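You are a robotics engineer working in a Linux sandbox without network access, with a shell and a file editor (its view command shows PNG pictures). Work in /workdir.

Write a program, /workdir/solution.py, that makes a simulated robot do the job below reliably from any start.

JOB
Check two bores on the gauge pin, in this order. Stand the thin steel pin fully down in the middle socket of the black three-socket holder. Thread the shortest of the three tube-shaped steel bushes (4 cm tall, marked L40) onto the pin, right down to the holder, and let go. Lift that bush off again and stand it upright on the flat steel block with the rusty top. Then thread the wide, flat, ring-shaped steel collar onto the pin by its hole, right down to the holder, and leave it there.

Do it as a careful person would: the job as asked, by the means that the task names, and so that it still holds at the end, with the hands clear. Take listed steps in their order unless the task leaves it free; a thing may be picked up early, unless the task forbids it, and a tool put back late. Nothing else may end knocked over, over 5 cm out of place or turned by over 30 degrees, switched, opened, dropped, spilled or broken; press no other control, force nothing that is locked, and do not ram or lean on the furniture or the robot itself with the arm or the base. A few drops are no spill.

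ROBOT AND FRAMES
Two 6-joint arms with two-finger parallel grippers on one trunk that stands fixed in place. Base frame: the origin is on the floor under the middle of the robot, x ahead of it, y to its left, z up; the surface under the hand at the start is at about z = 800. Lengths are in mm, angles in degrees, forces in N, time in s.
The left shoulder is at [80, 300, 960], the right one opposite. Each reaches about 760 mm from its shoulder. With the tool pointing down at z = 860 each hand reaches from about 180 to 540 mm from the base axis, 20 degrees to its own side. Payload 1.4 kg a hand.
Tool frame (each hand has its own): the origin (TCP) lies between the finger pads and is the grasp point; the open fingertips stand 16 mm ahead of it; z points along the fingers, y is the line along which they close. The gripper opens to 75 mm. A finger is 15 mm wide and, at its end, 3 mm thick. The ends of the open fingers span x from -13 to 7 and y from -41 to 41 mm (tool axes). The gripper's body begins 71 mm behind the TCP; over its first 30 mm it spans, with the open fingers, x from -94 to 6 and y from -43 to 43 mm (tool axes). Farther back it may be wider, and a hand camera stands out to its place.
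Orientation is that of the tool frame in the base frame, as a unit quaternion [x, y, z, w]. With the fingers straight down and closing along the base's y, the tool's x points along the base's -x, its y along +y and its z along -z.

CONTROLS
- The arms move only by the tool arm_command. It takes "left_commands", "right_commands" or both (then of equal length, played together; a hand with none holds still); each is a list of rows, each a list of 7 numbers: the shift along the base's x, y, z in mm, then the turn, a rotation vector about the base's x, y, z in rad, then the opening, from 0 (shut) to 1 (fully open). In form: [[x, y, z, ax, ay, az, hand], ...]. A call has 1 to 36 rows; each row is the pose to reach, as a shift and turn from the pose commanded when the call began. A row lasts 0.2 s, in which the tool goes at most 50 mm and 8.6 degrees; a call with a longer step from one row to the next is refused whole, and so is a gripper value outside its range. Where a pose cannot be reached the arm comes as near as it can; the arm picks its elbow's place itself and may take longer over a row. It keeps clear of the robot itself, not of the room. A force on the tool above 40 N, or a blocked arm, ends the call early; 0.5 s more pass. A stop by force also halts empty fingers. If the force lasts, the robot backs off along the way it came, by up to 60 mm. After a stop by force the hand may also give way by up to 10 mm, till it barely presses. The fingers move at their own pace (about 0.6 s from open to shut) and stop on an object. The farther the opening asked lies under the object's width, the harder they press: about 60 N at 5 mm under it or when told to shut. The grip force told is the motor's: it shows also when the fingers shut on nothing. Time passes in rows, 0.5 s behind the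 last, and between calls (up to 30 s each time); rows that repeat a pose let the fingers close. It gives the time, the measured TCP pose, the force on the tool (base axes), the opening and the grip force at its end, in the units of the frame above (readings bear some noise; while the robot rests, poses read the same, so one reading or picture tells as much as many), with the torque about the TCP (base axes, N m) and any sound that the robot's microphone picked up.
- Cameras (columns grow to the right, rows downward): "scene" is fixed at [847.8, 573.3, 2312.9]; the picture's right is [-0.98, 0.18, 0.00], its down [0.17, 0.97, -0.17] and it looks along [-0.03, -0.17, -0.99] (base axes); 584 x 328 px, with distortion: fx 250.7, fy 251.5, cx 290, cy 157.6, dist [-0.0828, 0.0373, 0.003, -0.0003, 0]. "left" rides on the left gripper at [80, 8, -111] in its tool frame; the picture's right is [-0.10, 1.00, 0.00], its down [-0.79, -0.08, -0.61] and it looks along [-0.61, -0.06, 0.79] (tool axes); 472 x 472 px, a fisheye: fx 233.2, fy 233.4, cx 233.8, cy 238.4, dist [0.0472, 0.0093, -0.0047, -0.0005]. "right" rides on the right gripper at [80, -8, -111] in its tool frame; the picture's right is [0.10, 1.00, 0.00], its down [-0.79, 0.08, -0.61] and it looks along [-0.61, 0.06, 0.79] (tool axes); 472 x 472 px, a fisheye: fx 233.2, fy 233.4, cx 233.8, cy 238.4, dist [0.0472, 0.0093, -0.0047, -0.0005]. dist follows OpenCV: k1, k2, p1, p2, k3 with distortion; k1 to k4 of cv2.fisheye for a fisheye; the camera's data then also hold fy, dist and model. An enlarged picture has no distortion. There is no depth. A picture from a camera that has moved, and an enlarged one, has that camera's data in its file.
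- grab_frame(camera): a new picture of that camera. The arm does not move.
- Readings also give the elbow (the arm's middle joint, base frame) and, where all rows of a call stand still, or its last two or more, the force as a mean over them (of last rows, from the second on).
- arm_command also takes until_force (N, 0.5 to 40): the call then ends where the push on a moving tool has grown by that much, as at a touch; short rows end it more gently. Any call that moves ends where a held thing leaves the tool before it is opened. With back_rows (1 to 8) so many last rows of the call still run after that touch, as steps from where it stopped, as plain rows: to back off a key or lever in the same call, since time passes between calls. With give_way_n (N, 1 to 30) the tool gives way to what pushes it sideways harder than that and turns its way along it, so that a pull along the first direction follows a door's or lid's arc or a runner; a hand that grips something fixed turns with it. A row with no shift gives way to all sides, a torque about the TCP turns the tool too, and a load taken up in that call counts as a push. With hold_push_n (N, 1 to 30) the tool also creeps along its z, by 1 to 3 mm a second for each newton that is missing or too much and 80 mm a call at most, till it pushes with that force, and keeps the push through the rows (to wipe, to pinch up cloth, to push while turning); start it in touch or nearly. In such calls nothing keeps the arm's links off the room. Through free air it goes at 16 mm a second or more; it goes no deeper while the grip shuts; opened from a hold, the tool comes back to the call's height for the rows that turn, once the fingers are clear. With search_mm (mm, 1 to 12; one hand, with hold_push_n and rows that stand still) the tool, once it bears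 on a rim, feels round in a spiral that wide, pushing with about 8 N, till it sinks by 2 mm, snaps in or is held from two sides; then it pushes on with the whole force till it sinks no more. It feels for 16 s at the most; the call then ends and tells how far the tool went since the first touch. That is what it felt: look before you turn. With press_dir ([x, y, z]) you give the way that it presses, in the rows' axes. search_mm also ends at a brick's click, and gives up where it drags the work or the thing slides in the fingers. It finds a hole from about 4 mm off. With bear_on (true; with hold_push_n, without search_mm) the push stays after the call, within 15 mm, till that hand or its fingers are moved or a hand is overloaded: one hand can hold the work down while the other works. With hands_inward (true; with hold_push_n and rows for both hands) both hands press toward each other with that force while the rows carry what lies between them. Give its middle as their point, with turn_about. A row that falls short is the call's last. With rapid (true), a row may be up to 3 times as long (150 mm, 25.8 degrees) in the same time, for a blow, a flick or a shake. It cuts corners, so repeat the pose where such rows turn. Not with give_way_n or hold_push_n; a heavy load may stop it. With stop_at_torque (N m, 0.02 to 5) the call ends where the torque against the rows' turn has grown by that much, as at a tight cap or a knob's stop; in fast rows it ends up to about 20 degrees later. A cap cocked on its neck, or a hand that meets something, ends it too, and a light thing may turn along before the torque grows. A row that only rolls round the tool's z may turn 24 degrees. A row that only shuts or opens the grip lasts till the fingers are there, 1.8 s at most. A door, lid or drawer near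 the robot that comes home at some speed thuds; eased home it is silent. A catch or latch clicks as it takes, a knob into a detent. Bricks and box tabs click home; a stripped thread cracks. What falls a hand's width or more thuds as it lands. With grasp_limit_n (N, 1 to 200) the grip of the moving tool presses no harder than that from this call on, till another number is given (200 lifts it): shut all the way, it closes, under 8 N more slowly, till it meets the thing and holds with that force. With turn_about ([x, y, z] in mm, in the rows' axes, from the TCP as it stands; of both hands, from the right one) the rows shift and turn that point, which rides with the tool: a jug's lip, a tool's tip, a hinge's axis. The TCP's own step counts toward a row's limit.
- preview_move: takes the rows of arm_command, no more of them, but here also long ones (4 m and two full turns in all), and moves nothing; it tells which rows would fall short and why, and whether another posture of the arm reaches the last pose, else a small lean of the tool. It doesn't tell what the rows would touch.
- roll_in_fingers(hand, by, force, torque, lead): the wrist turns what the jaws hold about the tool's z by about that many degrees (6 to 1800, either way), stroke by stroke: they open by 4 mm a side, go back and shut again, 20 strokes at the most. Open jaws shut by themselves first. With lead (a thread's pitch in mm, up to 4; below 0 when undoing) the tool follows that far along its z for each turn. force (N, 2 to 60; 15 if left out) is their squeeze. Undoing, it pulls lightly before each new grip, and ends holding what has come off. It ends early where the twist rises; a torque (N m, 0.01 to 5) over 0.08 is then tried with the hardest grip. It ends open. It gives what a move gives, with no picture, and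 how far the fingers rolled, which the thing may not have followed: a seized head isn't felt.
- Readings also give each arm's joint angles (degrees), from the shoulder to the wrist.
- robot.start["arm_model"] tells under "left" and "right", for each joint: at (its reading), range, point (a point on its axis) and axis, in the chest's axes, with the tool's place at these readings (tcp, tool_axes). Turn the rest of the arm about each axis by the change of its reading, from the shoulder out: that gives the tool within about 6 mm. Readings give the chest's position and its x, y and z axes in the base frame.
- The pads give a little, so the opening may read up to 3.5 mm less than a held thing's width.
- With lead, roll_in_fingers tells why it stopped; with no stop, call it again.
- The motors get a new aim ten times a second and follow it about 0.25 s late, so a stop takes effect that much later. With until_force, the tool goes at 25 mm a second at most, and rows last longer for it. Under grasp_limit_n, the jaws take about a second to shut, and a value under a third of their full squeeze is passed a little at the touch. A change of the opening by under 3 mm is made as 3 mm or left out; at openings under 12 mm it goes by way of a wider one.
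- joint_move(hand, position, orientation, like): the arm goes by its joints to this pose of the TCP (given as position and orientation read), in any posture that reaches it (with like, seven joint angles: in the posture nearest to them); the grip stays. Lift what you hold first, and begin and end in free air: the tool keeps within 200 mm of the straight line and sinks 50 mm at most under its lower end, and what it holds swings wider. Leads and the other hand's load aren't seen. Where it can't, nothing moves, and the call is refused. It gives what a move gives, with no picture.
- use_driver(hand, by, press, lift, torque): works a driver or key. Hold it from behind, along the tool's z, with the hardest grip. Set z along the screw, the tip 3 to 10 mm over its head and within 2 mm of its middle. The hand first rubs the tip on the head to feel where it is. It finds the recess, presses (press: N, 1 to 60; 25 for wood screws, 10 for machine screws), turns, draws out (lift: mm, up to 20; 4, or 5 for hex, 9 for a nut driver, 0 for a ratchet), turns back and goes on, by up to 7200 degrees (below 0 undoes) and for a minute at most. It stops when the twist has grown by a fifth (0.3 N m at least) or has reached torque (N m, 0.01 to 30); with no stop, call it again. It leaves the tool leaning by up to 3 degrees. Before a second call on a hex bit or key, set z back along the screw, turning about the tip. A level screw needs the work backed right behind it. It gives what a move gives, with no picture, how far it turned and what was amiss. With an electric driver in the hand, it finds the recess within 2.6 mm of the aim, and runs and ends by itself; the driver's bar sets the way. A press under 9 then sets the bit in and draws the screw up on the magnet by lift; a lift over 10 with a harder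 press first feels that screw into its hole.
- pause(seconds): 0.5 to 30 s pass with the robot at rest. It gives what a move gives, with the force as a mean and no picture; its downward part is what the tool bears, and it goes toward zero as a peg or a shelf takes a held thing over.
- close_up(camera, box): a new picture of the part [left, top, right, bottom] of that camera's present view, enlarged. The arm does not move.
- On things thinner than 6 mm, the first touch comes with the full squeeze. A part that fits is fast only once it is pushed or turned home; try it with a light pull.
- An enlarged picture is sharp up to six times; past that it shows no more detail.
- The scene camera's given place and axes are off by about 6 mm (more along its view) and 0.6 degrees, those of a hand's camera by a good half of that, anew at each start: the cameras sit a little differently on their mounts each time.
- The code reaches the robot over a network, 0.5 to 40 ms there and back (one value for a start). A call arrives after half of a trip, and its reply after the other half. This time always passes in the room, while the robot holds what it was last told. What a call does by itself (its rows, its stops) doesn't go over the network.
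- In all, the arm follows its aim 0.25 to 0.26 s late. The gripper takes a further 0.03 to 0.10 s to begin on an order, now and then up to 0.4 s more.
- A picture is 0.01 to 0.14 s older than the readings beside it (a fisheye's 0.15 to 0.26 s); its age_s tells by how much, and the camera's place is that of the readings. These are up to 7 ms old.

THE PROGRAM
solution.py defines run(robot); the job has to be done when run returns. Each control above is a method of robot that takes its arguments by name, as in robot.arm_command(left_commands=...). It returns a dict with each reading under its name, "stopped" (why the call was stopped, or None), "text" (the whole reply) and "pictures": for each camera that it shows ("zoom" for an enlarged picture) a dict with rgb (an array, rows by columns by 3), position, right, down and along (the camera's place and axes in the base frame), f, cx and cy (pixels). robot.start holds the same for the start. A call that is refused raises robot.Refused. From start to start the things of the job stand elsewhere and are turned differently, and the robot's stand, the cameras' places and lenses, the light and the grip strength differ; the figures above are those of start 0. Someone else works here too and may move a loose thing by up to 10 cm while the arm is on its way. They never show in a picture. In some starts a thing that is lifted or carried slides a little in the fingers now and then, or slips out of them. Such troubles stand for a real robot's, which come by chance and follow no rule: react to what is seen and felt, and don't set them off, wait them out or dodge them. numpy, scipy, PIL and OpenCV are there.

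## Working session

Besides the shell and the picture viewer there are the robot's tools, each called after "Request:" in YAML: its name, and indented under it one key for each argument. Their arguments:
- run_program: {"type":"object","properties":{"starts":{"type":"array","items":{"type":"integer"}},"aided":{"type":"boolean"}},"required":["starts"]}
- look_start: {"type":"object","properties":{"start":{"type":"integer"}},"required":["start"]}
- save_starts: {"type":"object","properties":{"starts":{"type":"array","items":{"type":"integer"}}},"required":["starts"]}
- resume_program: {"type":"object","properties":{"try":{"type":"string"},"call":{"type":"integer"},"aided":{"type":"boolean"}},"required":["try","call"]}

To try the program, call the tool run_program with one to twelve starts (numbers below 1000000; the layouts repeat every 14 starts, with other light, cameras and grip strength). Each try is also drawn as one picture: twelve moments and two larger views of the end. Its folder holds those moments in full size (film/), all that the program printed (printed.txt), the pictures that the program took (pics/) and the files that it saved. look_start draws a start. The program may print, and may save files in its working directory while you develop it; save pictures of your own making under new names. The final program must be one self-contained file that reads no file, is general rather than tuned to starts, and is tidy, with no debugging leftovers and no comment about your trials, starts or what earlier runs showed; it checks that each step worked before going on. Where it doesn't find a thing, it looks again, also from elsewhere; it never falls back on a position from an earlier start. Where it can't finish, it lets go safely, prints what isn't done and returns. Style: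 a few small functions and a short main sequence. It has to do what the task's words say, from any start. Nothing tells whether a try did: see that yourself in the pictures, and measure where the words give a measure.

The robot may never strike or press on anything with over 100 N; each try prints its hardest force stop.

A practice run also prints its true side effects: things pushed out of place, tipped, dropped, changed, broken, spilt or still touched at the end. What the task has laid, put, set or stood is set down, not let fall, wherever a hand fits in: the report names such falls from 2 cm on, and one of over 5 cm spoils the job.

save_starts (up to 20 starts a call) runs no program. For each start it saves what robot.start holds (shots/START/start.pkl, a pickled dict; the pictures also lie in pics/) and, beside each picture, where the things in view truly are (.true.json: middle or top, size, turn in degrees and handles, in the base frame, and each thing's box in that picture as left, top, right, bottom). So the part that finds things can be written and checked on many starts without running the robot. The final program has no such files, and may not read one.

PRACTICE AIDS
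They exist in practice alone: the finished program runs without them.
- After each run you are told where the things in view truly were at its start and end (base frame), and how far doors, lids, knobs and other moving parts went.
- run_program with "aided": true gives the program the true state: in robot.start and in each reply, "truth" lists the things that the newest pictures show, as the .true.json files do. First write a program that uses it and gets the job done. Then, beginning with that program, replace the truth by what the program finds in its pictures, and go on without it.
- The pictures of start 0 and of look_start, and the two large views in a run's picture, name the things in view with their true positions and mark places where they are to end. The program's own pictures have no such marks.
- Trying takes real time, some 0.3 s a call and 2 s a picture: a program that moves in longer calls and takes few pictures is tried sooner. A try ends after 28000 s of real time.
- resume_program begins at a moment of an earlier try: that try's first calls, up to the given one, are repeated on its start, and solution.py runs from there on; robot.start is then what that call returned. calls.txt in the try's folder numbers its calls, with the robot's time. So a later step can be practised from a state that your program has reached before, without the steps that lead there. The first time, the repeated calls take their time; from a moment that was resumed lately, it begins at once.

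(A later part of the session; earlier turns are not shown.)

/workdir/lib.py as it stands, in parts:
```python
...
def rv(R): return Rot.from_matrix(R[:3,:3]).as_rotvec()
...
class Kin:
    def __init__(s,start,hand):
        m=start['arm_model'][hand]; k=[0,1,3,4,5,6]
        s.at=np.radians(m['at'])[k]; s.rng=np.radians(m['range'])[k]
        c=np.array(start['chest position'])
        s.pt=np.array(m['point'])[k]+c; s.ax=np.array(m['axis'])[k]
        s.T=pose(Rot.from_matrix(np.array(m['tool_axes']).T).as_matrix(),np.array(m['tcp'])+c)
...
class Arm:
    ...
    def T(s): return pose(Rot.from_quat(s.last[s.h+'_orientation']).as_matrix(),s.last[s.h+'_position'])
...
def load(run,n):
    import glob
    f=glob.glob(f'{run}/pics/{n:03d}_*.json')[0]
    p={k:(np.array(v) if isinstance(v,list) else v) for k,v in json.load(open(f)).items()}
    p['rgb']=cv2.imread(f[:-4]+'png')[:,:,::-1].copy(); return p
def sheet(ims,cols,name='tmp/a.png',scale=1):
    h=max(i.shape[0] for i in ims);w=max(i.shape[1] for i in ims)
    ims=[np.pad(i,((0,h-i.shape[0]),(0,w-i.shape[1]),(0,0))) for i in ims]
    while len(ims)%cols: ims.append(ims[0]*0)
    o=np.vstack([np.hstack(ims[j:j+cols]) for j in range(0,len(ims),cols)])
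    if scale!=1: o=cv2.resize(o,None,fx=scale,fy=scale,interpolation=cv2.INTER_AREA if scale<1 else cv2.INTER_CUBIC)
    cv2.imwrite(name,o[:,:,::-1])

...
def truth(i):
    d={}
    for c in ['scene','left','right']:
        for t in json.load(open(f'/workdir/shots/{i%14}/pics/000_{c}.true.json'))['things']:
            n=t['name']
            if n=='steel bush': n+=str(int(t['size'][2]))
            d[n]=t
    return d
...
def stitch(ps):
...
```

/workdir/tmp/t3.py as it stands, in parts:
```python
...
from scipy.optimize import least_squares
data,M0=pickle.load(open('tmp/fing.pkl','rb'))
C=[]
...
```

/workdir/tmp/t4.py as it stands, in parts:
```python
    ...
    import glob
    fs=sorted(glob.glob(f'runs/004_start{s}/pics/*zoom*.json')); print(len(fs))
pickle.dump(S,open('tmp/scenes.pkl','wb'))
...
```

View /workdir/tmp/a.png

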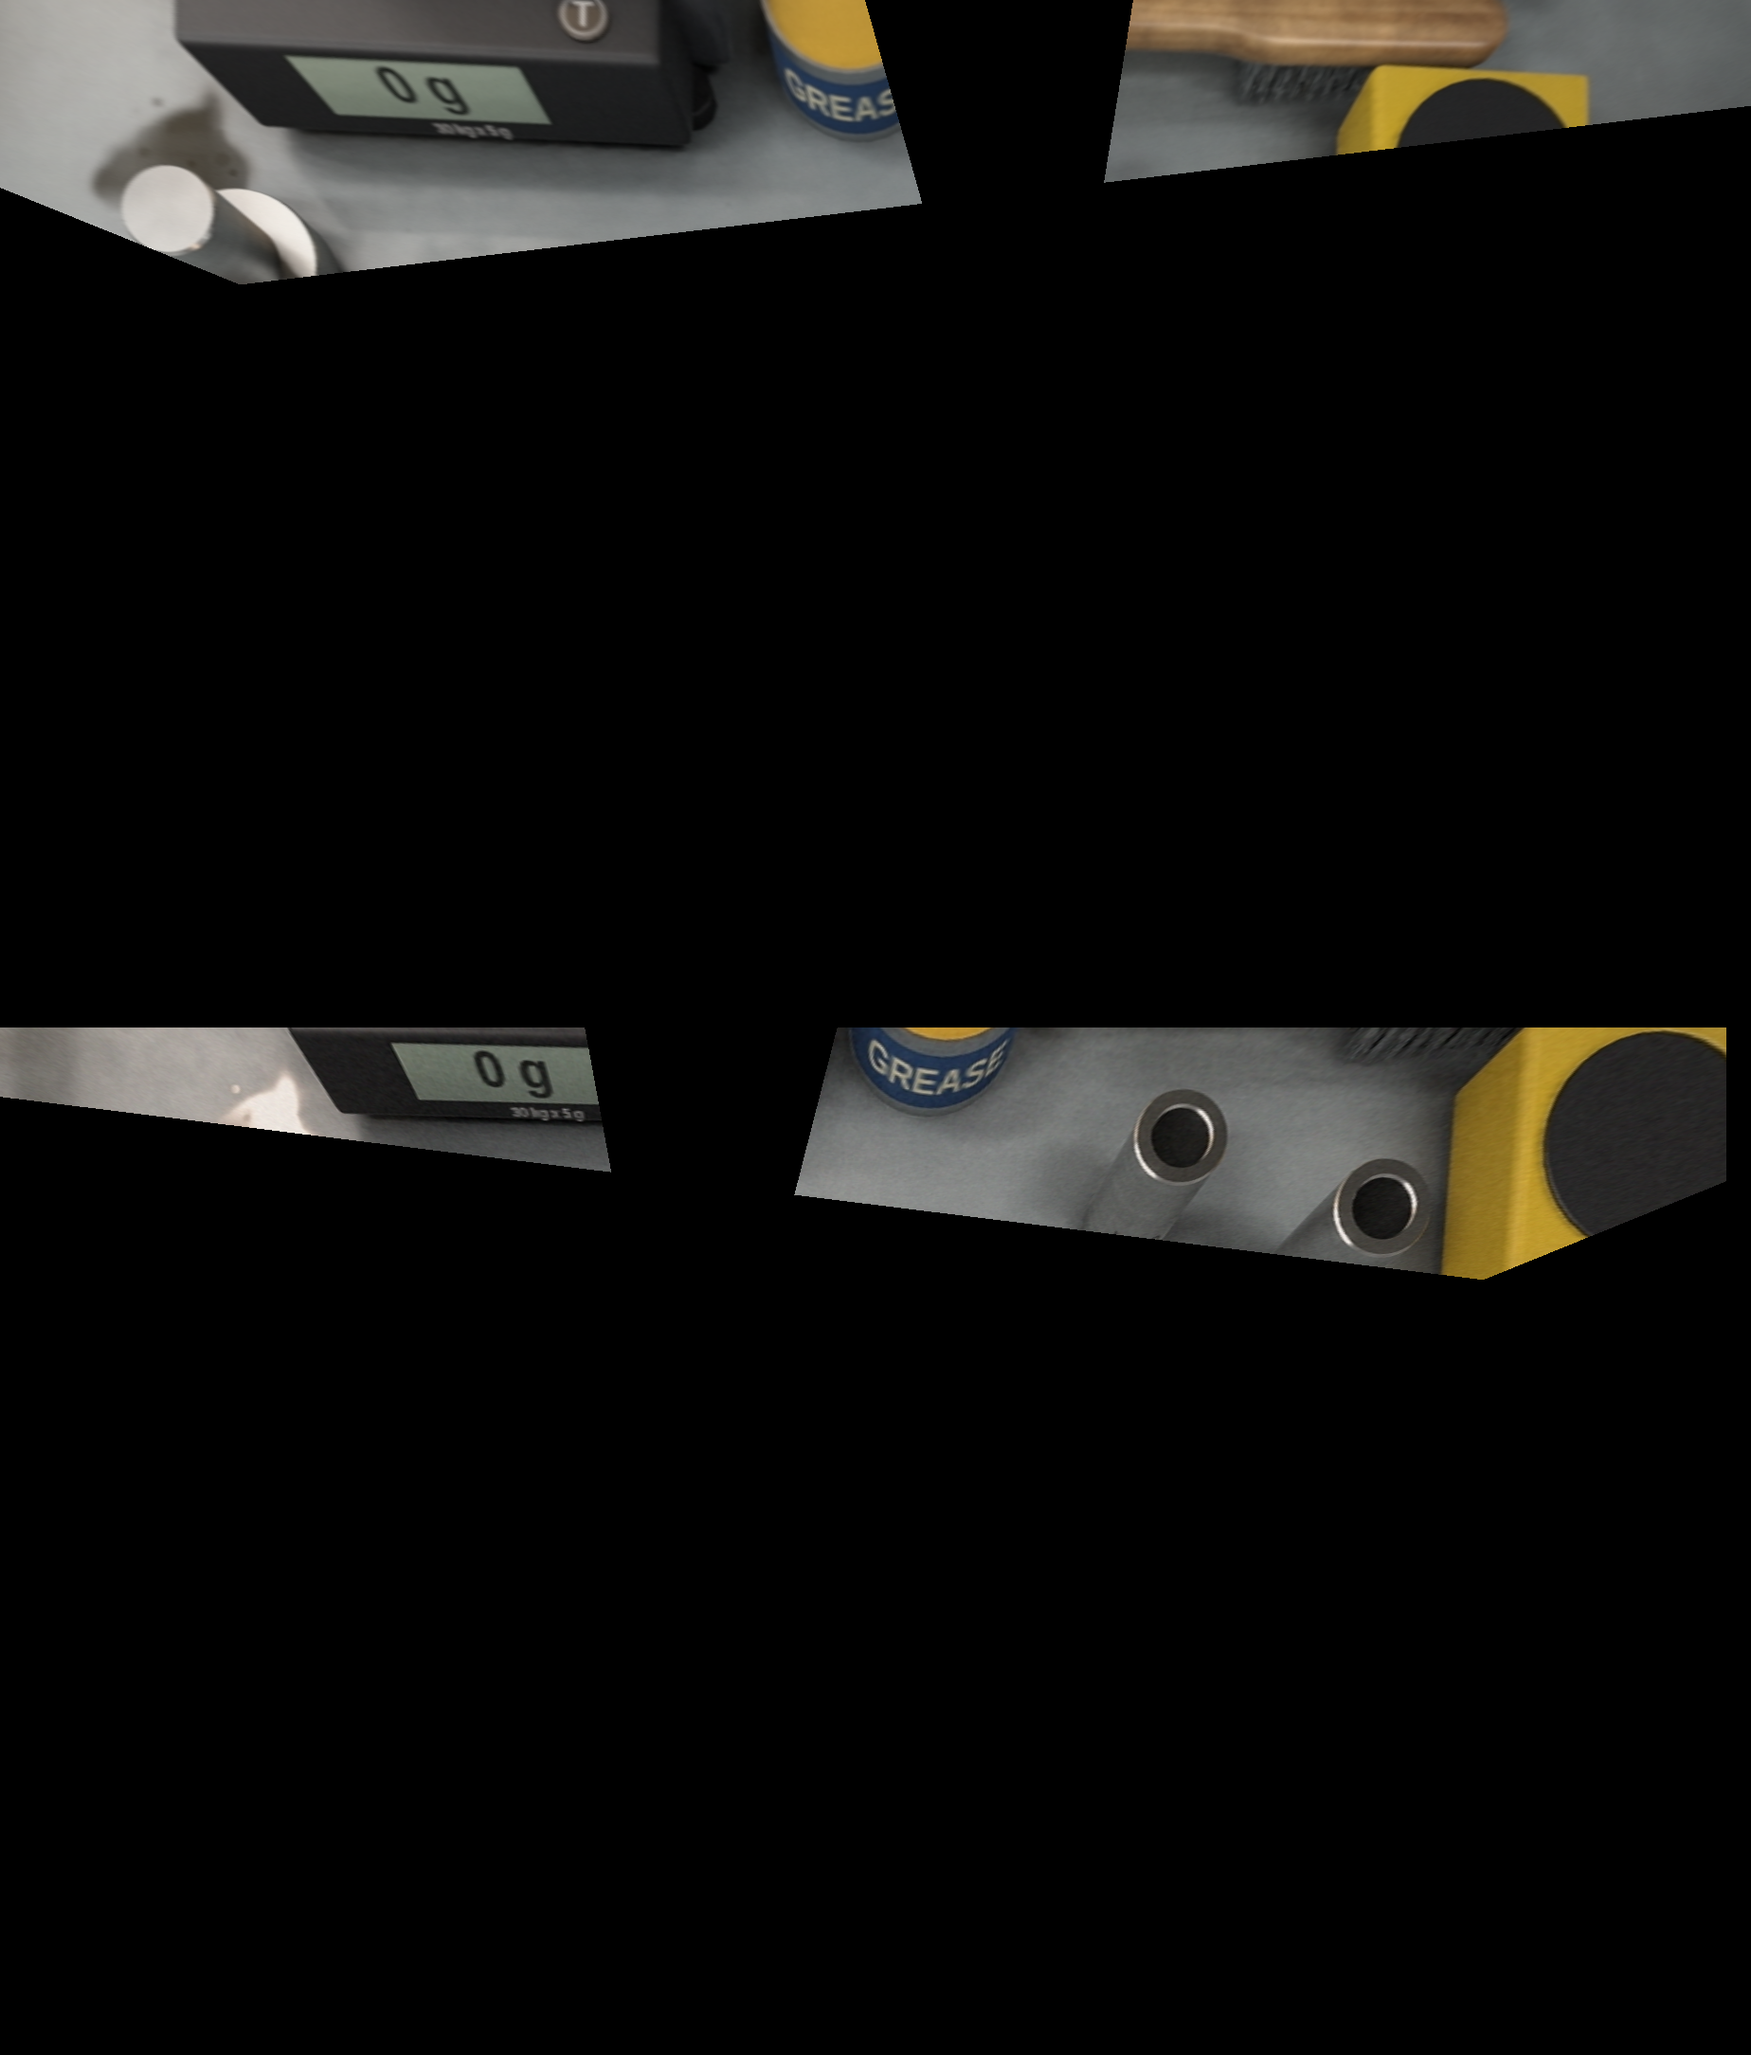

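```bash
mkdir -p /workdir/src; cd /workdir; cat > src/a_vision.py <<'E'
"""Check two bores on the gauge pin.

Things are found by fitting their outlines to camera pictures. The arms are
soft and misread their pose, so every grasp and every placing is steered by
the hand's own camera, relative to the thing itself.
Poses are 4x4 matrices, lengths mm; a thing's origin is the middle of its foot.
"""
import cv2
import numpy as np
from scipy.spatial.transform import Rotation

TABLE = 800.0
UP = np.array([0.0, 0.0, 1.0])
inv, norm = np.linalg.inv, np.linalg.norm


class Trouble(Exception):
    """A step did not go as planned."""


# ---------------------------------------------------------------- geometry

def turn(vector):
    return Rotation.from_rotvec(vector).as_matrix()


def turn_between(start, end):
    return Rotation.from_matrix(end[:3, :3] @ start[:3, :3].T).as_rotvec()


def pose(position, rotation=np.eye(3)):
    result = np.eye(4)
    result[:3, :3], result[:3, 3] = rotation, position
    return result


def moved(start, shift, vector=(0, 0, 0)):
    return pose(start[:3, 3] + shift, turn(vector) @ start[:3, :3])


def carry(frame, points):
    return np.asarray(points) @ frame[:3, :3].T + frame[:3, 3]


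def upright(x, y, yaw=0.0, z=TABLE):
    return pose([x, y, z], turn(UP * yaw))


def yaw_of(frame):
    return np.arctan2(frame[1, 0], frame[0, 0])


def apart(a, b):
    return norm(a[:2, 3] - b[:2, 3])


# ------------------------------------------------------------------ shapes
# edges(eye) lists the outline seen from eye: rows of point and direction.

def arc(radius, z, first=0.0, last=2 * np.pi, x=0.0):
    count = max(3, int((last - first) * radius / 1.5))
    angle = first + (last - first) * (np.arange(count) + 0.5) / count
    c, s, o = np.cos(angle), np.sin(angle), np.zeros(count)
    return np.c_[x + radius * c, radius * s, o + z, -s, c, o]


def line(start, end, step=1.5):
    span = np.subtract(end, start)
    count = max(3, int(norm(span) / step))
    return np.c_[start + np.outer((np.arange(count) + 0.5) / count, span),
                 np.tile(span / norm(span), (count, 1))]


class Tube:
    """A chamfered cylinder, solid if its bore is 0."""
    grain, yaws, chamfer = 1.5, [0.0], 0.8

    def __init__(self, name, radius, bore, height):
        self.name, self.radius, self.bore, self.height = name, radius, bore, height

    def edges(self, eye):
        r, h, c = self.radius, self.height, self.chamfer
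        half = np.arccos(min(1, r / norm(eye[:2])))
        sides = np.arctan2(eye[1], eye[0]) + np.array([-half, half])
        parts = [arc(r, z, *sides) for z in (c, h - c)]
        parts += [line([x, y, 1], [x, y, h - 1])
                  for x, y in zip(r * np.cos(sides), r * np.sin(sides))]
        if not 0 < eye[2] < h:
            parts += [arc(rim, h * (eye[2] > 0)) for rim in (r - c, self.bore) if rim]
        return np.vstack(parts)

    def distance(self, points):
        return np.maximum(norm(points[..., :2], axis=-1) - self.radius,
                          points[..., 2] - self.height)


class Box:
    """A cuboid with round holes (x, radius) in its top."""
    grain, yaws = 3.0, np.radians(np.arange(0, 180, 7.5))

    def __init__(self, name, length, width, height, holes=()):
        self.name, self.height, self.holes = name, height, holes
        self.half = np.array([length, width]) / 2
        self.radius = norm(self.half)

    def edges(self, eye):
        (a, b), h = self.half, self.height
        corners = [(a, b), (-a, b), (-a, -b), (a, -b), (a, b)]
        facing = [eye[1] > b, eye[0] < -a, eye[1] < -b, eye[0] > a]
        parts = [arc(radius, h, x=x) for x, radius in self.holes]
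        for i, (p, q) in enumerate(zip(corners, corners[1:])):
            parts.append(line([*p, h], [*q, h], 3))
            if facing[i]:
                parts.append(line([*p, 0], [*q, 0], 3))
            if facing[i] or facing[i - 1]:
                parts.append(line([*p, 0], [*p, h], 3))
        return np.vstack(parts)

    def distance(self, points):
        return np.maximum((abs(points[..., :2]) - self.half).max(-1),
                          points[..., 2] - self.height)


class Fingers:
    """The open fingers' outline as the hand's camera sees it, in tool axes."""
    grain, height = 0.7, 0.0
    knots = np.array([[6.5, 49.4, -23], [6.5, 44.45, -9.3], [6.5, 40.1, 16],
                      [6.5, 37.5, 16], [-6.5, 37.5, 16], [-30.4, 37.5, -17]])

    def edges(self, eye):
        return np.vstack([line(p, q, 0.7)
                          for knots in (self.knots, self.knots * [1, -1, 1])
                          for p, q in zip(knots, knots[1:])])


HOLDER = Box("holder", 129.4, 43.4, 29.7, [(-40, 8.45), (0, 8.45), (40, 8.45)])
BLOCK = Box("block", 99.4, 59.4, 34.7)
PIN = Tube("pin", 8.3, 0, 60)
COLLAR = Tube("collar", 30, 18.8, 22)
BUSHES = [Tube(f"bush L{height}", 20, 13.3, height) for height in (40, 50, 60)]
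BUSH = BUSHES[0]


# ------------------------------------------------------------------ vision

def camera_pose(picture):
    axes = np.array([picture["right"], picture["down"], picture["along"]]).T
    return pose(picture["position"], Rotation.from_matrix(axes).as_matrix())


class View:
    """An undistorted picture, with the pose of the camera that took it."""

    def __init__(self, picture, camera):
        self.camera, self.eye, self.f = camera, camera[:3, 3], picture["f"]
        self.centre = np.array([picture["cx"], picture["cy"]])
        self.rgb = picture["rgb"].astype(np.float32)
        self.smooth = cv2.GaussianBlur(self.rgb, (0, 0), 0.7)
        steps = norm(np.diff(cv2.blur(self.smooth, (1, 7)), axis=1), axis=2)
        self.noise = 1.5 * np.median(steps) + 0.3

    def project(self, points):
        local = carry(inv(self.camera), points)
        return self.centre + self.f * local[..., :2] / np.maximum(local[..., 2:], 1)

    def zoom_at(self, where):
        """Pixels per mm at a pose."""
        return self.f / max(carry(inv(self.camera), where[:3, 3])[2], 50)

    def outline(self, shape, where):
        """The outline's points, their pixels, and its normals in the picture."""
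        edges = shape.edges(carry(inv(where), self.eye))
        points = carry(where, edges[:, :3])
        pixels = self.project(points)
        along = self.project(points + 0.1 * edges[:, 3:] @ where[:3, :3].T) - pixels
        return points, pixels, along[:, ::-1] * [1, -1] / norm(along, axis=1, keepdims=True)

    def crossings(self, pixels, normals, reach):
        """Offsets and strengths (0 to 1) of the sharp edges along each normal."""
        steps = np.arange(-reach - 4, reach + 4.1, 0.5)
        across = pixels[:, None] + steps[:, None] * normals[:, None]
        along = normals[:, None, ::-1] * [-1, 1]
        colour = np.mean([cv2.remap(self.smooth, np.float32(across + k * along), None,
                                    cv2.INTER_LINEAR, borderMode=cv2.BORDER_REPLICATE)
                          for k in range(-3, 4)], axis=0)
        fine = norm(colour[:, 10:-6] - colour[:, 6:-10], axis=2) / 2
        wide = norm(colour[:, 16:] - colour[:, :-16], axis=2) / 8
        a, b, c = fine[:, :-2], fine[:, 1:-1], fine[:, 2:]
        offsets = steps[9:-9] + np.clip((a - c) / np.minimum(a - 2 * b + c, -1e-6), -1, 1) / 4
        inside = ((pixels > 3) & (pixels < np.subtract(self.rgb.shape[1::-1], 4))).all(1)
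        sharp = np.maximum(b - wide[:, 1:-1], 0) * (b >= a) * (b > c) * inside[:, None]
        return offsets, sharp ** 2 / (sharp ** 2 + self.noise ** 2)

    def fit(self, shape, guess, slack):
        """Pull a pose onto the edges; slack is its doubt (mm, degrees).

        Returns the share of the outline that lies on edges, and the pose.
        """
        prior = np.diag(np.repeat([slack[0], np.radians(slack[1])], 3) ** -2.0)
        where = guess
        for width in (1, 0.7, 0.5, 0.35, 0.25, 0.2):
            width = max(0.7, width * self.zoom_at(guess))
            points, pixels, normals = self.outline(shape, where)
            offsets, strength = self.crossings(pixels, normals, np.ceil(3 * width + 1))
            motions = [*np.eye(3), *(np.cross(e, points - where[:3, 3]) for e in np.eye(3))]
            slopes = np.array([((self.project(points + 1e-4 * m) - pixels) * normals).sum(1)
                               for m in motions]).T / 1e-4
            gone = np.r_[where[:3, 3] - guess[:3, 3], turn_between(guess, where)]
            step = np.zeros(6)
            for _ in range(6):
                match = strength * np.exp(-0.5 * ((offsets - (slopes @ step)[:, None]) / width) ** 2)
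                weight = match ** 2 / ((match ** 2).sum(1, keepdims=True) + 0.1) / (2 * width) ** 2
                step = np.linalg.solve(slopes.T * weight.sum(1) @ slopes + prior,
                                       slopes.T @ (weight * offsets).sum(1) - prior @ gone)
            where = moved(where, step[:3], step[3:])
        return match.max(1).mean(), where

    def directions(self, scale):
        """A scaled-down map of sharp edges, as cosine and sine of twice their angle."""
        small = cv2.resize(self.rgb, None, fx=scale, fy=scale, interpolation=cv2.INTER_AREA)
        (gx, gy), wide = ([cv2.Sobel(cv2.GaussianBlur(small, (0, 0), blur), -1, *axis) / 8
                           for axis in ((1, 0), (0, 1))] for blur in (0.8, 2.5))
        power = (gx * gx + gy * gy).sum(2) + 1e-6
        sharp = np.maximum(np.sqrt(power) - norm(np.dstack(wide), axis=2), 0) ** 2
        weight = sharp / (sharp + np.median(power) + 0.1) / power
        return np.dstack([(gx * gx - gy * gy).sum(2) * weight, 2 * (gx * gy).sum(2) * weight])

    def seek(self, shape, guesses, reach):
        """Slide each guess across the picture by up to reach mm; best matches first."""
        scale = min(1, 1 / shape.grain / np.median([self.zoom_at(g) for g in guesses]))
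        field, border = self.directions(scale), 400
        size = field.shape[1::-1]
        field = np.pad(field, ((border, border), (border, border), (0, 0)))
        matches = []
        for guess in guesses:
            _, pixels, normals = self.outline(shape, guess)
            cells = np.round((pixels + 0.5) * scale - 0.5).astype(int)
            room = int(reach * self.zoom_at(guess) * scale) + 1
            low, high = cells.min(0), cells.max(0) + 1
            if min(low) - room < -border or max(high - size) + room > border:
                continue
            stencil = np.zeros((*(high - low)[::-1], 2), np.float32)
            a, b = normals.T
            np.add.at(stencil, tuple((cells - low).T[::-1]), np.c_[a * a - b * b, 2 * a * b])
            (u0, v0), (u1, v1) = low + border - room, high + border + room
            scores = cv2.matchTemplate(field[v0:v1, u0:u1], stencil, cv2.TM_CCORR)
            _, score, _, spot = cv2.minMaxLoc(scores)
            shift = np.subtract(spot, room) / scale / self.zoom_at(guess)
            matches.append((score / len(cells), moved(guess, self.camera[:3, :2] @ shift)))
        return [where for _, where in sorted(matches, key=lambda m: -m[0])]

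    def find(self, shape, guess, slack, reach):
        """The best fit within reach mm of a guess, tried at many distances and tilts."""
        ray = (guess[:3, 3] - self.eye) / norm(guess[:3, 3] - self.eye)
        draws = np.random.default_rng(0).uniform(-1.5, 1.5, (120, 4))
        guesses = [moved(guess, ray * d[0] * slack[0], d[1:] * np.radians(slack[1])) for d in draws]
        starts = [guess] + self.seek(shape, guesses, reach)[:5]
        return max((self.fit(shape, start, slack) for start in starts), key=lambda fit: fit[0])
E
cat > tmp/t7.py <<'E'
import sys,time; sys.path.insert(0,'/workdir'); sys.path.insert(0,'/workdir/src')
import lib,pickle
from a_vision import *
data,M0=pickle.load(open('tmp/fing.pkl','rb'))
for s,h,p in data:
    t=time.time(); v=View(p,M0[h]); q,O=v.find(Fingers(),np.eye(4),(5,.5),8)
    print(s,h,round(q,2),O[:3,3],np.degrees(lib.rv(O)),round(time.time()-t,2))
E
python tmp/t7.py
```

```text
14 left 0.86 [ 5.06  2.61 -0.85] [-0.12 -0.02  0.32] 1.22
14 right 0.86 [-1.92 -1.16  3.17] [ 0.08 -0.24  0.31] 1.12
16 left 0.84 [ 2.84  0.71 -4.09] [ 0.33  0.04 -0.26] 1.38
16 right 0.85 [-3.6   4.89  2.76] [-0.04 -0.09 -0.14] 1.43
18 left 0.88 [-4.95  0.35  4.82] [ 0.15 -0.17 -0.31] 0.84
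18 right 0.85 [ 1.61 -0.97 -1.34] [ 0.28 -0.26  0.18] 0.97
19 left 0.85 [ 2.67  0.11 -2.41] [-0.2   0.13 -0.29] 1.11
19 right 0.84 [ 1.49 -4.36  0.9 ] [ 0.08 -0.04  0.07] 1.07
21 left 0.87 [1.62 0.46 2.29] [ 0.1  -0.51 -0.44] 1.31
21 right 0.84 [ 1.93 -5.08  1.41] [ 0.17 -0.5   0.04] 1.1
22 left 0.88 [-4.49  0.25 -0.36] [ 0.38 -0.4  -0.26] 1.07
22 right 0.85 [ 1.32  1.16 -0.87] [0.05 0.09 0.15] 1.03
24 left 0.84 [-0.5  -1.47 -4.04] [ 0.   -0.26 -0.4 ] 0.55
24 right 0.83 [ 0.59 -4.13 -3.81] [ 0.18 -0.14  0.4 ] 0.83
25 left 0.87 [-1.66  1.17 -0.59] [-0.08 -0.29 -0.09] 1.26
25 right 0.83 [-3.92 -4.63  4.4 ] [ 0.18 -0.35 -0.04] 1.14
26 left 0.84 [ 0.23 -2.07 -2.52] [ 0.32 -0.13 -0.64] 0.83
26 right 0.85 [-2.69 -2.94  0.23] [ 0.31 -0.55  0.02] 1.11
```

```bash
cd /workdir; cat > tmp/t8.py <<'E'
import sys,time; sys.path.insert(0,'/workdir'); sys.path.insert(0,'/workdir/src')
import lib,pickle
from a_vision import *
S=pickle.load(open('tmp/scenes.pkl','rb'))
names={'holder':'pin holder','block':'flat steel block','pin':'gauge pin','collar':'steel collar','bush L40':'steel bush40','bush L50':'steel bush50','bush L60':'steel bush60'}
def scan(view,shape,slack):
    guesses=[upright(x,y,yaw) for x in range(320,730,80) for y in range(-400,410,80) for yaw in shape.yaws]
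    out=[]
    for g in view.seek(shape,guesses,48):
        ray=g[:3,3]-view.eye; g=moved(g,ray*(TABLE-g[2,3])/ray[2])
        if all(apart(g,o)>15 for _,o in out): out.append(view.fit(shape,g,slack))
        if len(out)==6: break
    return sorted(out,key=lambda f:-f[0])
for s,p in S.items():
    v=View(p,camera_pose(p)); T=lib.truth(s); print('start',s)
    for sh in (HOLDER,BLOCK,COLLAR,*BUSHES,PIN):
        t=time.time(); r=scan(v,sh,(10,2))
        def who(o):
            n=min((n for n in T if 'centre' in T[n]),key=lambda n:norm(o[:2,3]-T[n]['centre'][:2])); d=o[:2,3]-T[n]['centre'][:2]
            return (n[-6:] if norm(d)<45 else '-')
        print('  %-9s'%sh.name,' '.join('%.2f %-6s'%(q,who(o)) for q,o in r[:4]),(r[0][1][:2,3]-T[names[sh.name]]['centre'][:2]).round(),round(time.time()-t,1))
E
python tmp/t8.py
```

```text
start 14
  holder    0.85 holder 0.45 re key 0.39 -      0.38 -      [-14.   8.] 4.0
  block     0.80  block 0.61  meter 0.57  meter 0.52 -      [-14.   8.] 3.3
  collar    0.73 collar 0.39 d stub 0.39 d stub 0.37  block [-16.   5.] 0.4
  bush L40  0.77 bush40 0.68 bush50 0.66 bush60 0.55 d stub [-16.   4.] 0.4
  bush L50  0.73 bush50 0.72 bush60 0.66 bush40 0.55 d stub [-15.   4.] 0.4
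  bush L60  0.78 bush60 0.62 bush50 0.62 bush40 0.54 d stub [-15.   3.] 0.4
  pin       0.63 ge pin 0.54 d stub 0.53 d stub 0.50 -      [-15.   6.] 0.3
start 16
  holder    0.87 holder 0.58 re key 0.55 -      0.50 re key [ 3. 15.] 3.7
  block     0.76  block 0.61  meter 0.57 -      0.56 -      [ 3. 16.] 6.5
  collar    0.72 collar 0.37  block 0.36 d stub 0.35 d stub [ 1. 14.] 0.9
  bush L40  0.71 bush40 0.67 bush50 0.66 bush60 0.57 d stub [2. 9.] 0.9
  bush L50  0.71 bush50 0.69 bush60 0.65 bush40 0.46 d stub [1. 8.] 0.9
  bush L60  0.76 bush60 0.59 bush50 0.55 bush40 0.48 d stub [1. 8.] 0.9
  pin       0.69 ge pin 0.59 -      0.59  brush 0.57 -      [ 3. 14.] 0.5
start 18
  holder    0.89 holder 0.43 re key 0.39 -      0.38 -      [-14.   7.] 6.8
  block     0.59  meter 0.43  block 0.35 -      0.26 -      [  37. -420.] 3.3
  collar    0.73 collar 0.39 d stub 0.34  block 0.29 -      [-18.   1.] 0.4
  bush L40  0.80 bush40 0.74 bush50 0.70 bush60 0.58 d stub [-18.   1.] 0.4
  bush L50  0.81 bush50 0.75 bush60 0.68 bush40 0.61 d stub [-16.  -0.] 0.4
  bush L60  0.81 bush60 0.75 bush50 0.66 bush40 0.55 d stub [-17.  -1.] 0.4
  pin       0.77 ge pin 0.61 -      0.47 d stub 0.46 -      [-16.   4.] 0.4
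start 19
  holder    0.86 holder 0.48 -      0.47 -      0.47 re key [3. 4.] 3.9
  block     0.89  block 0.63  meter 0.59 -      0.55 re key [3. 5.] 3.3
  collar    0.73 collar 0.36 d stub 0.33 bush40 0.32 bush50 [2. 0.] 0.4
  bush L40  0.72 bush40 0.68 bush50 0.66 bush60 0.58 d stub [ 1. -0.] 0.4
  bush L50  0.70 bush60 0.70 bush50 0.69 bush40 0.58 d stub [-33. -85.] 0.4
  bush L60  0.72 bush60 0.68 bush50 0.66 bush40 0.58 d stub [ 3. -3.] 0.4
  pin       0.66 -      0.63 -      0.48 -      0.47  brush [ 223. -388.] 0.3
start 21
  holder    0.81 holder 0.48  meter 0.46 switch 0.44 re key [4. 1.] 3.7
  block     0.66 -      0.65  block 0.61  meter 0.56  meter [201. 201.] 3.3
  collar    0.63 collar 0.36  block 0.31 d stub 0.27 -      [3. 0.] 0.5
  bush L40  0.64 bush60 0.63 bush40 0.59 d stub 0.59 bush50 [  34. -146.] 0.4
  bush L50  0.64 bush60 0.61 bush50 0.59 d stub 0.58 bush40 [-33. -85.] 0.4
  bush L60  0.65 d stub 0.64 bush60 0.58 bush50 0.55 bush40 [  0. 475.] 0.4
  pin       0.82 ge pin 0.65 re key 0.64 -      0.63 -      [ 3. -2.] 0.4
start 22
  holder    0.79 holder 0.51 -      0.40  meter 0.36 -      [ 2. -2.] 3.7
  block     0.91  block 0.55  meter 0.54 on key 0.48 holder [ 6. -4.] 3.3
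  collar    0.91 collar 0.39  block 0.34 -      0.32 -      [-1. -8.] 0.5
  bush L40  0.58 -      0.57 bush40 0.57 bush60 0.51 bush50 [121. 274.] 0.4
  bush L50  0.60 -      0.59 bush40 0.55 bush60 0.51 bush50 [-27. 395.] 0.4
  bush L60  0.60 bush40 0.52 bush50 0.50 bush60 0.47 -      [-109.  198.] 0.4
  pin       0.95 holder 0.76 ge pin 0.64 -      0.52 -      [ -75. -179.] 0.3
start 24
  holder    0.82 holder 0.52 -      0.40 -      0.39 -      [0. 2.] 3.5
  block     0.64  meter 0.58 holder 0.52  meter 0.44  brush [  54. -328.] 3.0
  collar    0.66 collar 0.41 -      0.36 -      0.35 -      [2. 7.] 0.4
  bush L40  0.70 bush40 0.65 -      0.61 bush50 0.47 -      [0. 3.] 0.4
  bush L50  0.61 bush60 0.56 bush40 0.56 bush40 0.56 bush40 [-46. -98.] 0.4
  bush L60  0.60 bush60 0.59 bush60 0.49 -      0.48 -      [2. 8.] 0.4
  pin       0.76 ge pin 0.54  brush 0.53 -      0.49 -      [6. 9.] 0.3
start 25
  holder    0.83 holder 0.54 re key 0.44  meter 0.39 -      [-11.   9.] 3.6
  block     0.80  block 0.53  meter 0.47 -      0.46 -      [-9.  5.] 3.2
  collar    0.73 collar 0.35 -      0.34 d stub 0.33  block [-13.   9.] 0.4
  bush L40  0.67 bush40 0.58 d stub 0.57 bush50 0.56 bush60 [-14.   5.] 0.4
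  bush L50  0.62 bush40 0.60 bush60 0.58 d stub 0.56 bush50 [-176.   72.] 0.4
  bush L60  0.61 bush60 0.59 d stub 0.52 bush40 0.51 bush50 [-14.   7.] 0.4
  pin       0.81 ge pin 0.48 holder 0.48  brush 0.44 -      [-12.   5.] 0.3
start 26
  holder    0.86 holder 0.53 -      0.47 re key 0.46 holder [13. -4.] 5.4
  block     0.78  block 0.56 -      0.56  meter 0.56 -      [ 7. -8.] 3.5
  collar    0.71 collar 0.43  block 0.31 d stub 0.27 d stub [12. -5.] 0.5
  bush L40  0.77 bush40 0.72 bush50 0.67 bush60 0.61 d stub [11. -9.] 0.4
  bush L50  0.77 bush50 0.72 bush60 0.64 bush40 0.60 d stub [11. -9.] 0.4
  bush L60  0.78 bush60 0.67 bush50 0.61 bush40 0.56 d stub [11. -9.] 0.4
  pin       0.74 ge pin 0.55 -      0.52 d stub 0.50 d stub [13. -4.] 0.3
```

```bash
cd /workdir; cat > tmp/t8.py <<'E'
import sys,time; sys.path.insert(0,'/workdir'); sys.path.insert(0,'/workdir/src')
import lib,pickle
from a_vision import *
S=pickle.load(open('tmp/scenes.pkl','rb'))
names={'holder':'pin holder','block':'flat steel block','pin':'gauge pin','collar':'steel collar','bush L40':'steel bush40','bush L50':'steel bush50','bush L60':'steel bush60'}
ims=[]
for s in (18,19,24,22):
    p=S[s]; v=View(p,camera_pose(p)); T=lib.truth(s)
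    for n,sc in (('flat steel block',1/3),('flat steel block',1/1.5),('gauge pin',1/1.5)):
        F=v.directions(sc); hsv=np.dstack([(np.arctan2(F[...,1],F[...,0])*90/np.pi)%180,F[...,0]*0+255,norm(F,axis=2)*255]).astype(np.uint8)
        im=cv2.resize(cv2.cvtColor(hsv,cv2.COLOR_HSV2RGB),p['rgb'].shape[1::-1],interpolation=cv2.INTER_NEAREST)
        u,w=v.project(np.array(T[n]['centre'])).astype(int)
        c=lambda im: np.pad(im,((100,100),(100,100),(0,0)))[w+20:w+180,u+20:u+180]
        if sc==1/3 or n=='gauge pin': ims.append(c(p['rgb']))
        ims.append(c(im))
lib.sheet(ims,5,scale=2)
E
python tmp/t8.py
```

```text
(no output)
```

View /workdir/tmp/a.png

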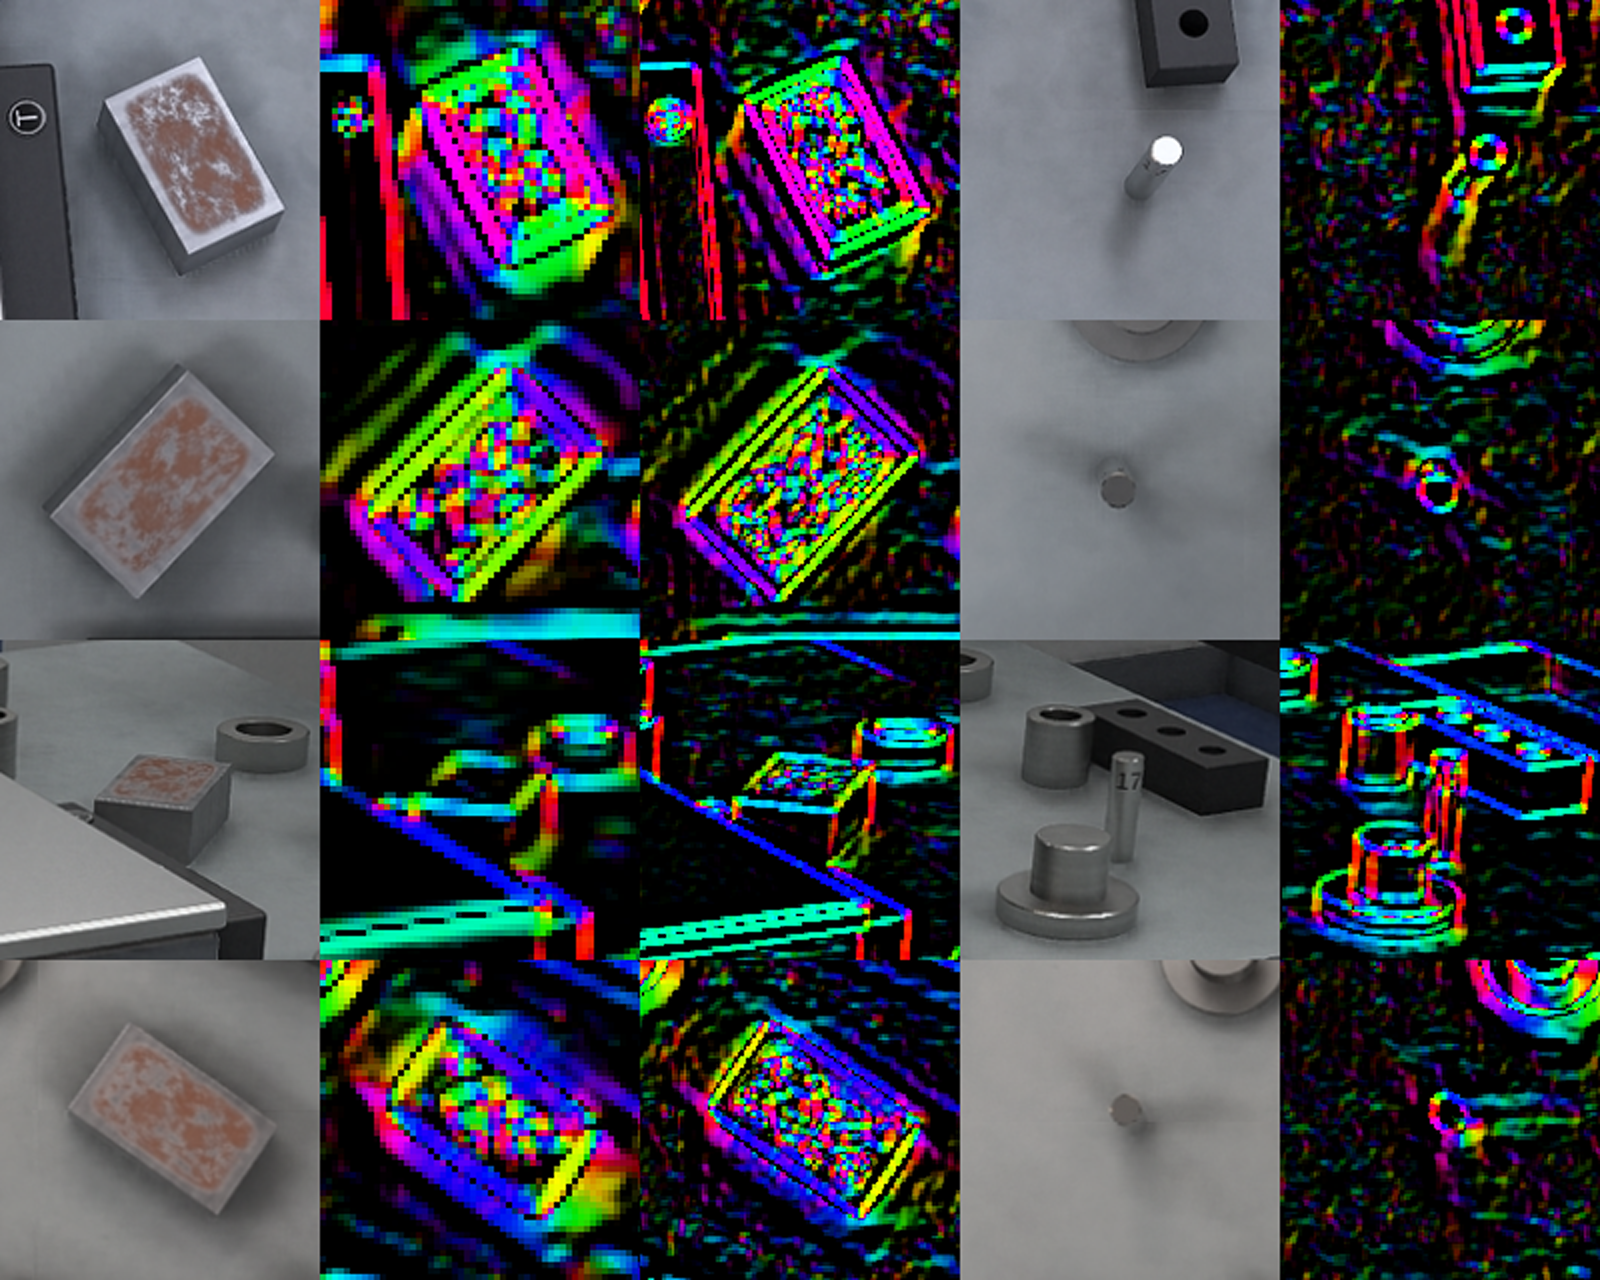

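```bash
cd /workdir; cat > tmp/t9.py <<'E'
import sys,time,glob; sys.path.insert(0,'/workdir'); sys.path.insert(0,'/workdir/src')
import lib,pickle
from a_vision import *
S=pickle.load(open('tmp/scenes.pkl','rb'))
for s in (1,3,4,5):
    ns=[int(f.split('/')[-1][:3]) for f in sorted(glob.glob(f'runs/004_start{s}/pics/*zoom*.json'))]
    S[s]=lib.stitch([lib.load(f'runs/004_start{s}',n) for n in ns])
pickle.dump(S,open('tmp/scenes.pkl','wb'))
for s,p in S.items():
    v=View(p,camera_pose(p)); T=lib.truth(s)
    h=T['pin holder']['centre']; q,O=v.find(HOLDER,upright(h[0],h[1],np.pi/2),(10,2),40); off=O[:3,3]-[h[0],h[1],800]
    G=np.array([[x,y,800] for x in range(330,640,10) for y in range(-300,300,10)])
    B=cv2.blur(v.rgb,(30,30))
    def col(P): return cv2.remap(B,np.float32(v.project(P))[None],None,cv2.INTER_LINEAR)[0]
    tab=np.median(col(G),0); o=''
    for n in ('pin holder','flat steel block','gauge pin','steel collar','steel bush40','steel bush60','tare key','field meter on key','wire brush'):
        if n not in T: continue
        c=np.array(T[n]['centre']); c[2]=T[n].get('foot_top_z',[0,c[2]])[1]; c=np.log(col([c+off])[0]/tab+1e-3)
        o+='| %s %4.1f %3d %3d'%(n[-3:],c[1],100*(c[0]-c[1]),100*(c[1]-c[2]))
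    print(s,round(q,2),o)
E
python tmp/t9.py
```

```text
14 0.85 | der -0.9   2   0| ock -0.2  20   6| pin -0.2   0   1| lar -0.3   1   0| h40  0.1   1   1| h60 -0.3   2   2| key -0.8   3   0| key -0.2  12  38| ush -0.2  22  26
16 0.87 | der -0.8   2   0| ock -0.2  21   7| pin -0.1   0   0| lar -0.5   0   1| h40 -0.4   2   2| h60 -0.5   3   3| key -0.8   3   0| ush -0.3  22  27
18 0.89 | der -0.8   1  -1| ock -0.2  20   6| pin -0.0   0   1| lar -0.2   0   1| h40  0.1   1   3| h60  0.0   1   3| key -0.7   1  -1| ush -0.2  19  23
19 0.86 | der -1.0   3  -1| ock -0.2  23   8| pin -0.2   0   0| lar -0.7   1   0| h40 -0.4   3   2| h60 -0.4   2   2| key -0.8   3   0| ush -0.1  22  25
21 0.81 | der -1.0   3  -1| ock -0.2  21   6| pin -0.2   0   0| lar -0.5   1   0| h40 -0.5   3   1| h60 -0.5   3   2| key -0.8   3   0| key -0.1  15  50| ush -0.2  22  24
22 0.82 | der -1.0   3   0| ock -0.2  24   8| pin -0.1   0   0| lar -0.7   1   0| h40 -0.8   3   3| h60 -0.8   4   4| key -0.1  19  74| ush -0.3  22  25
24 0.83 | der -0.8  -1  -5| ock -0.1  10   2| pin -0.9   0   0| lar -0.3   0   0| h40 -0.3  -1   0| h60 -0.5  -5  -9| key  0.1   0   0| ush  0.4   8  17
25 0.83 | der -1.0   4   0| ock -0.3  23   8| pin -0.2   1   0| lar -0.5   2   1| h40 -0.4   3   2| h60 -0.7   4   3| key -0.9   4   0| ush -0.4  24  27
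26 0.86 | der -0.8   1  -1| ock -0.2  19   6| pin  0.1   0   1| lar -0.2   0   1| h40  0.0   0   2| h60 -0.1   0   2| key -0.8   1  -1| key -0.1  11  38| ush -0.2  19  22
1 0.85 | der -1.0   3   0| ock -0.2  20   6| pin -0.1   0   0| lar -0.5   0   1| h40 -0.0   1   1| h60 -0.3   2   2| key -0.7   3   0| key  0.4   0   0| ush -0.2  21  25
3 0.87 | der -0.9   2  -2| ock -0.2  20   6| pin -0.1   0   0| lar -0.2   1   2| h40 -0.1   2   4| h60 -0.2   2   2| key -0.1  12  39| ush -0.1  20  23
4 0.78 | der -1.0   3   0| ock -0.1  21   7| pin -0.3   0   1| lar -0.6   0   0| h40 -0.5   2   2| h60 -0.6   3   3| key -0.8   3   0| ush -0.2  22  26
5 0.82 | der -1.1   3  -1| ock -0.2  23   7| pin -0.1   0   1| lar -0.7   0   0| h40 -0.9   2   2| h60 -0.8   2   3| key -0.8   4   0| ush -0.3  22  25
```

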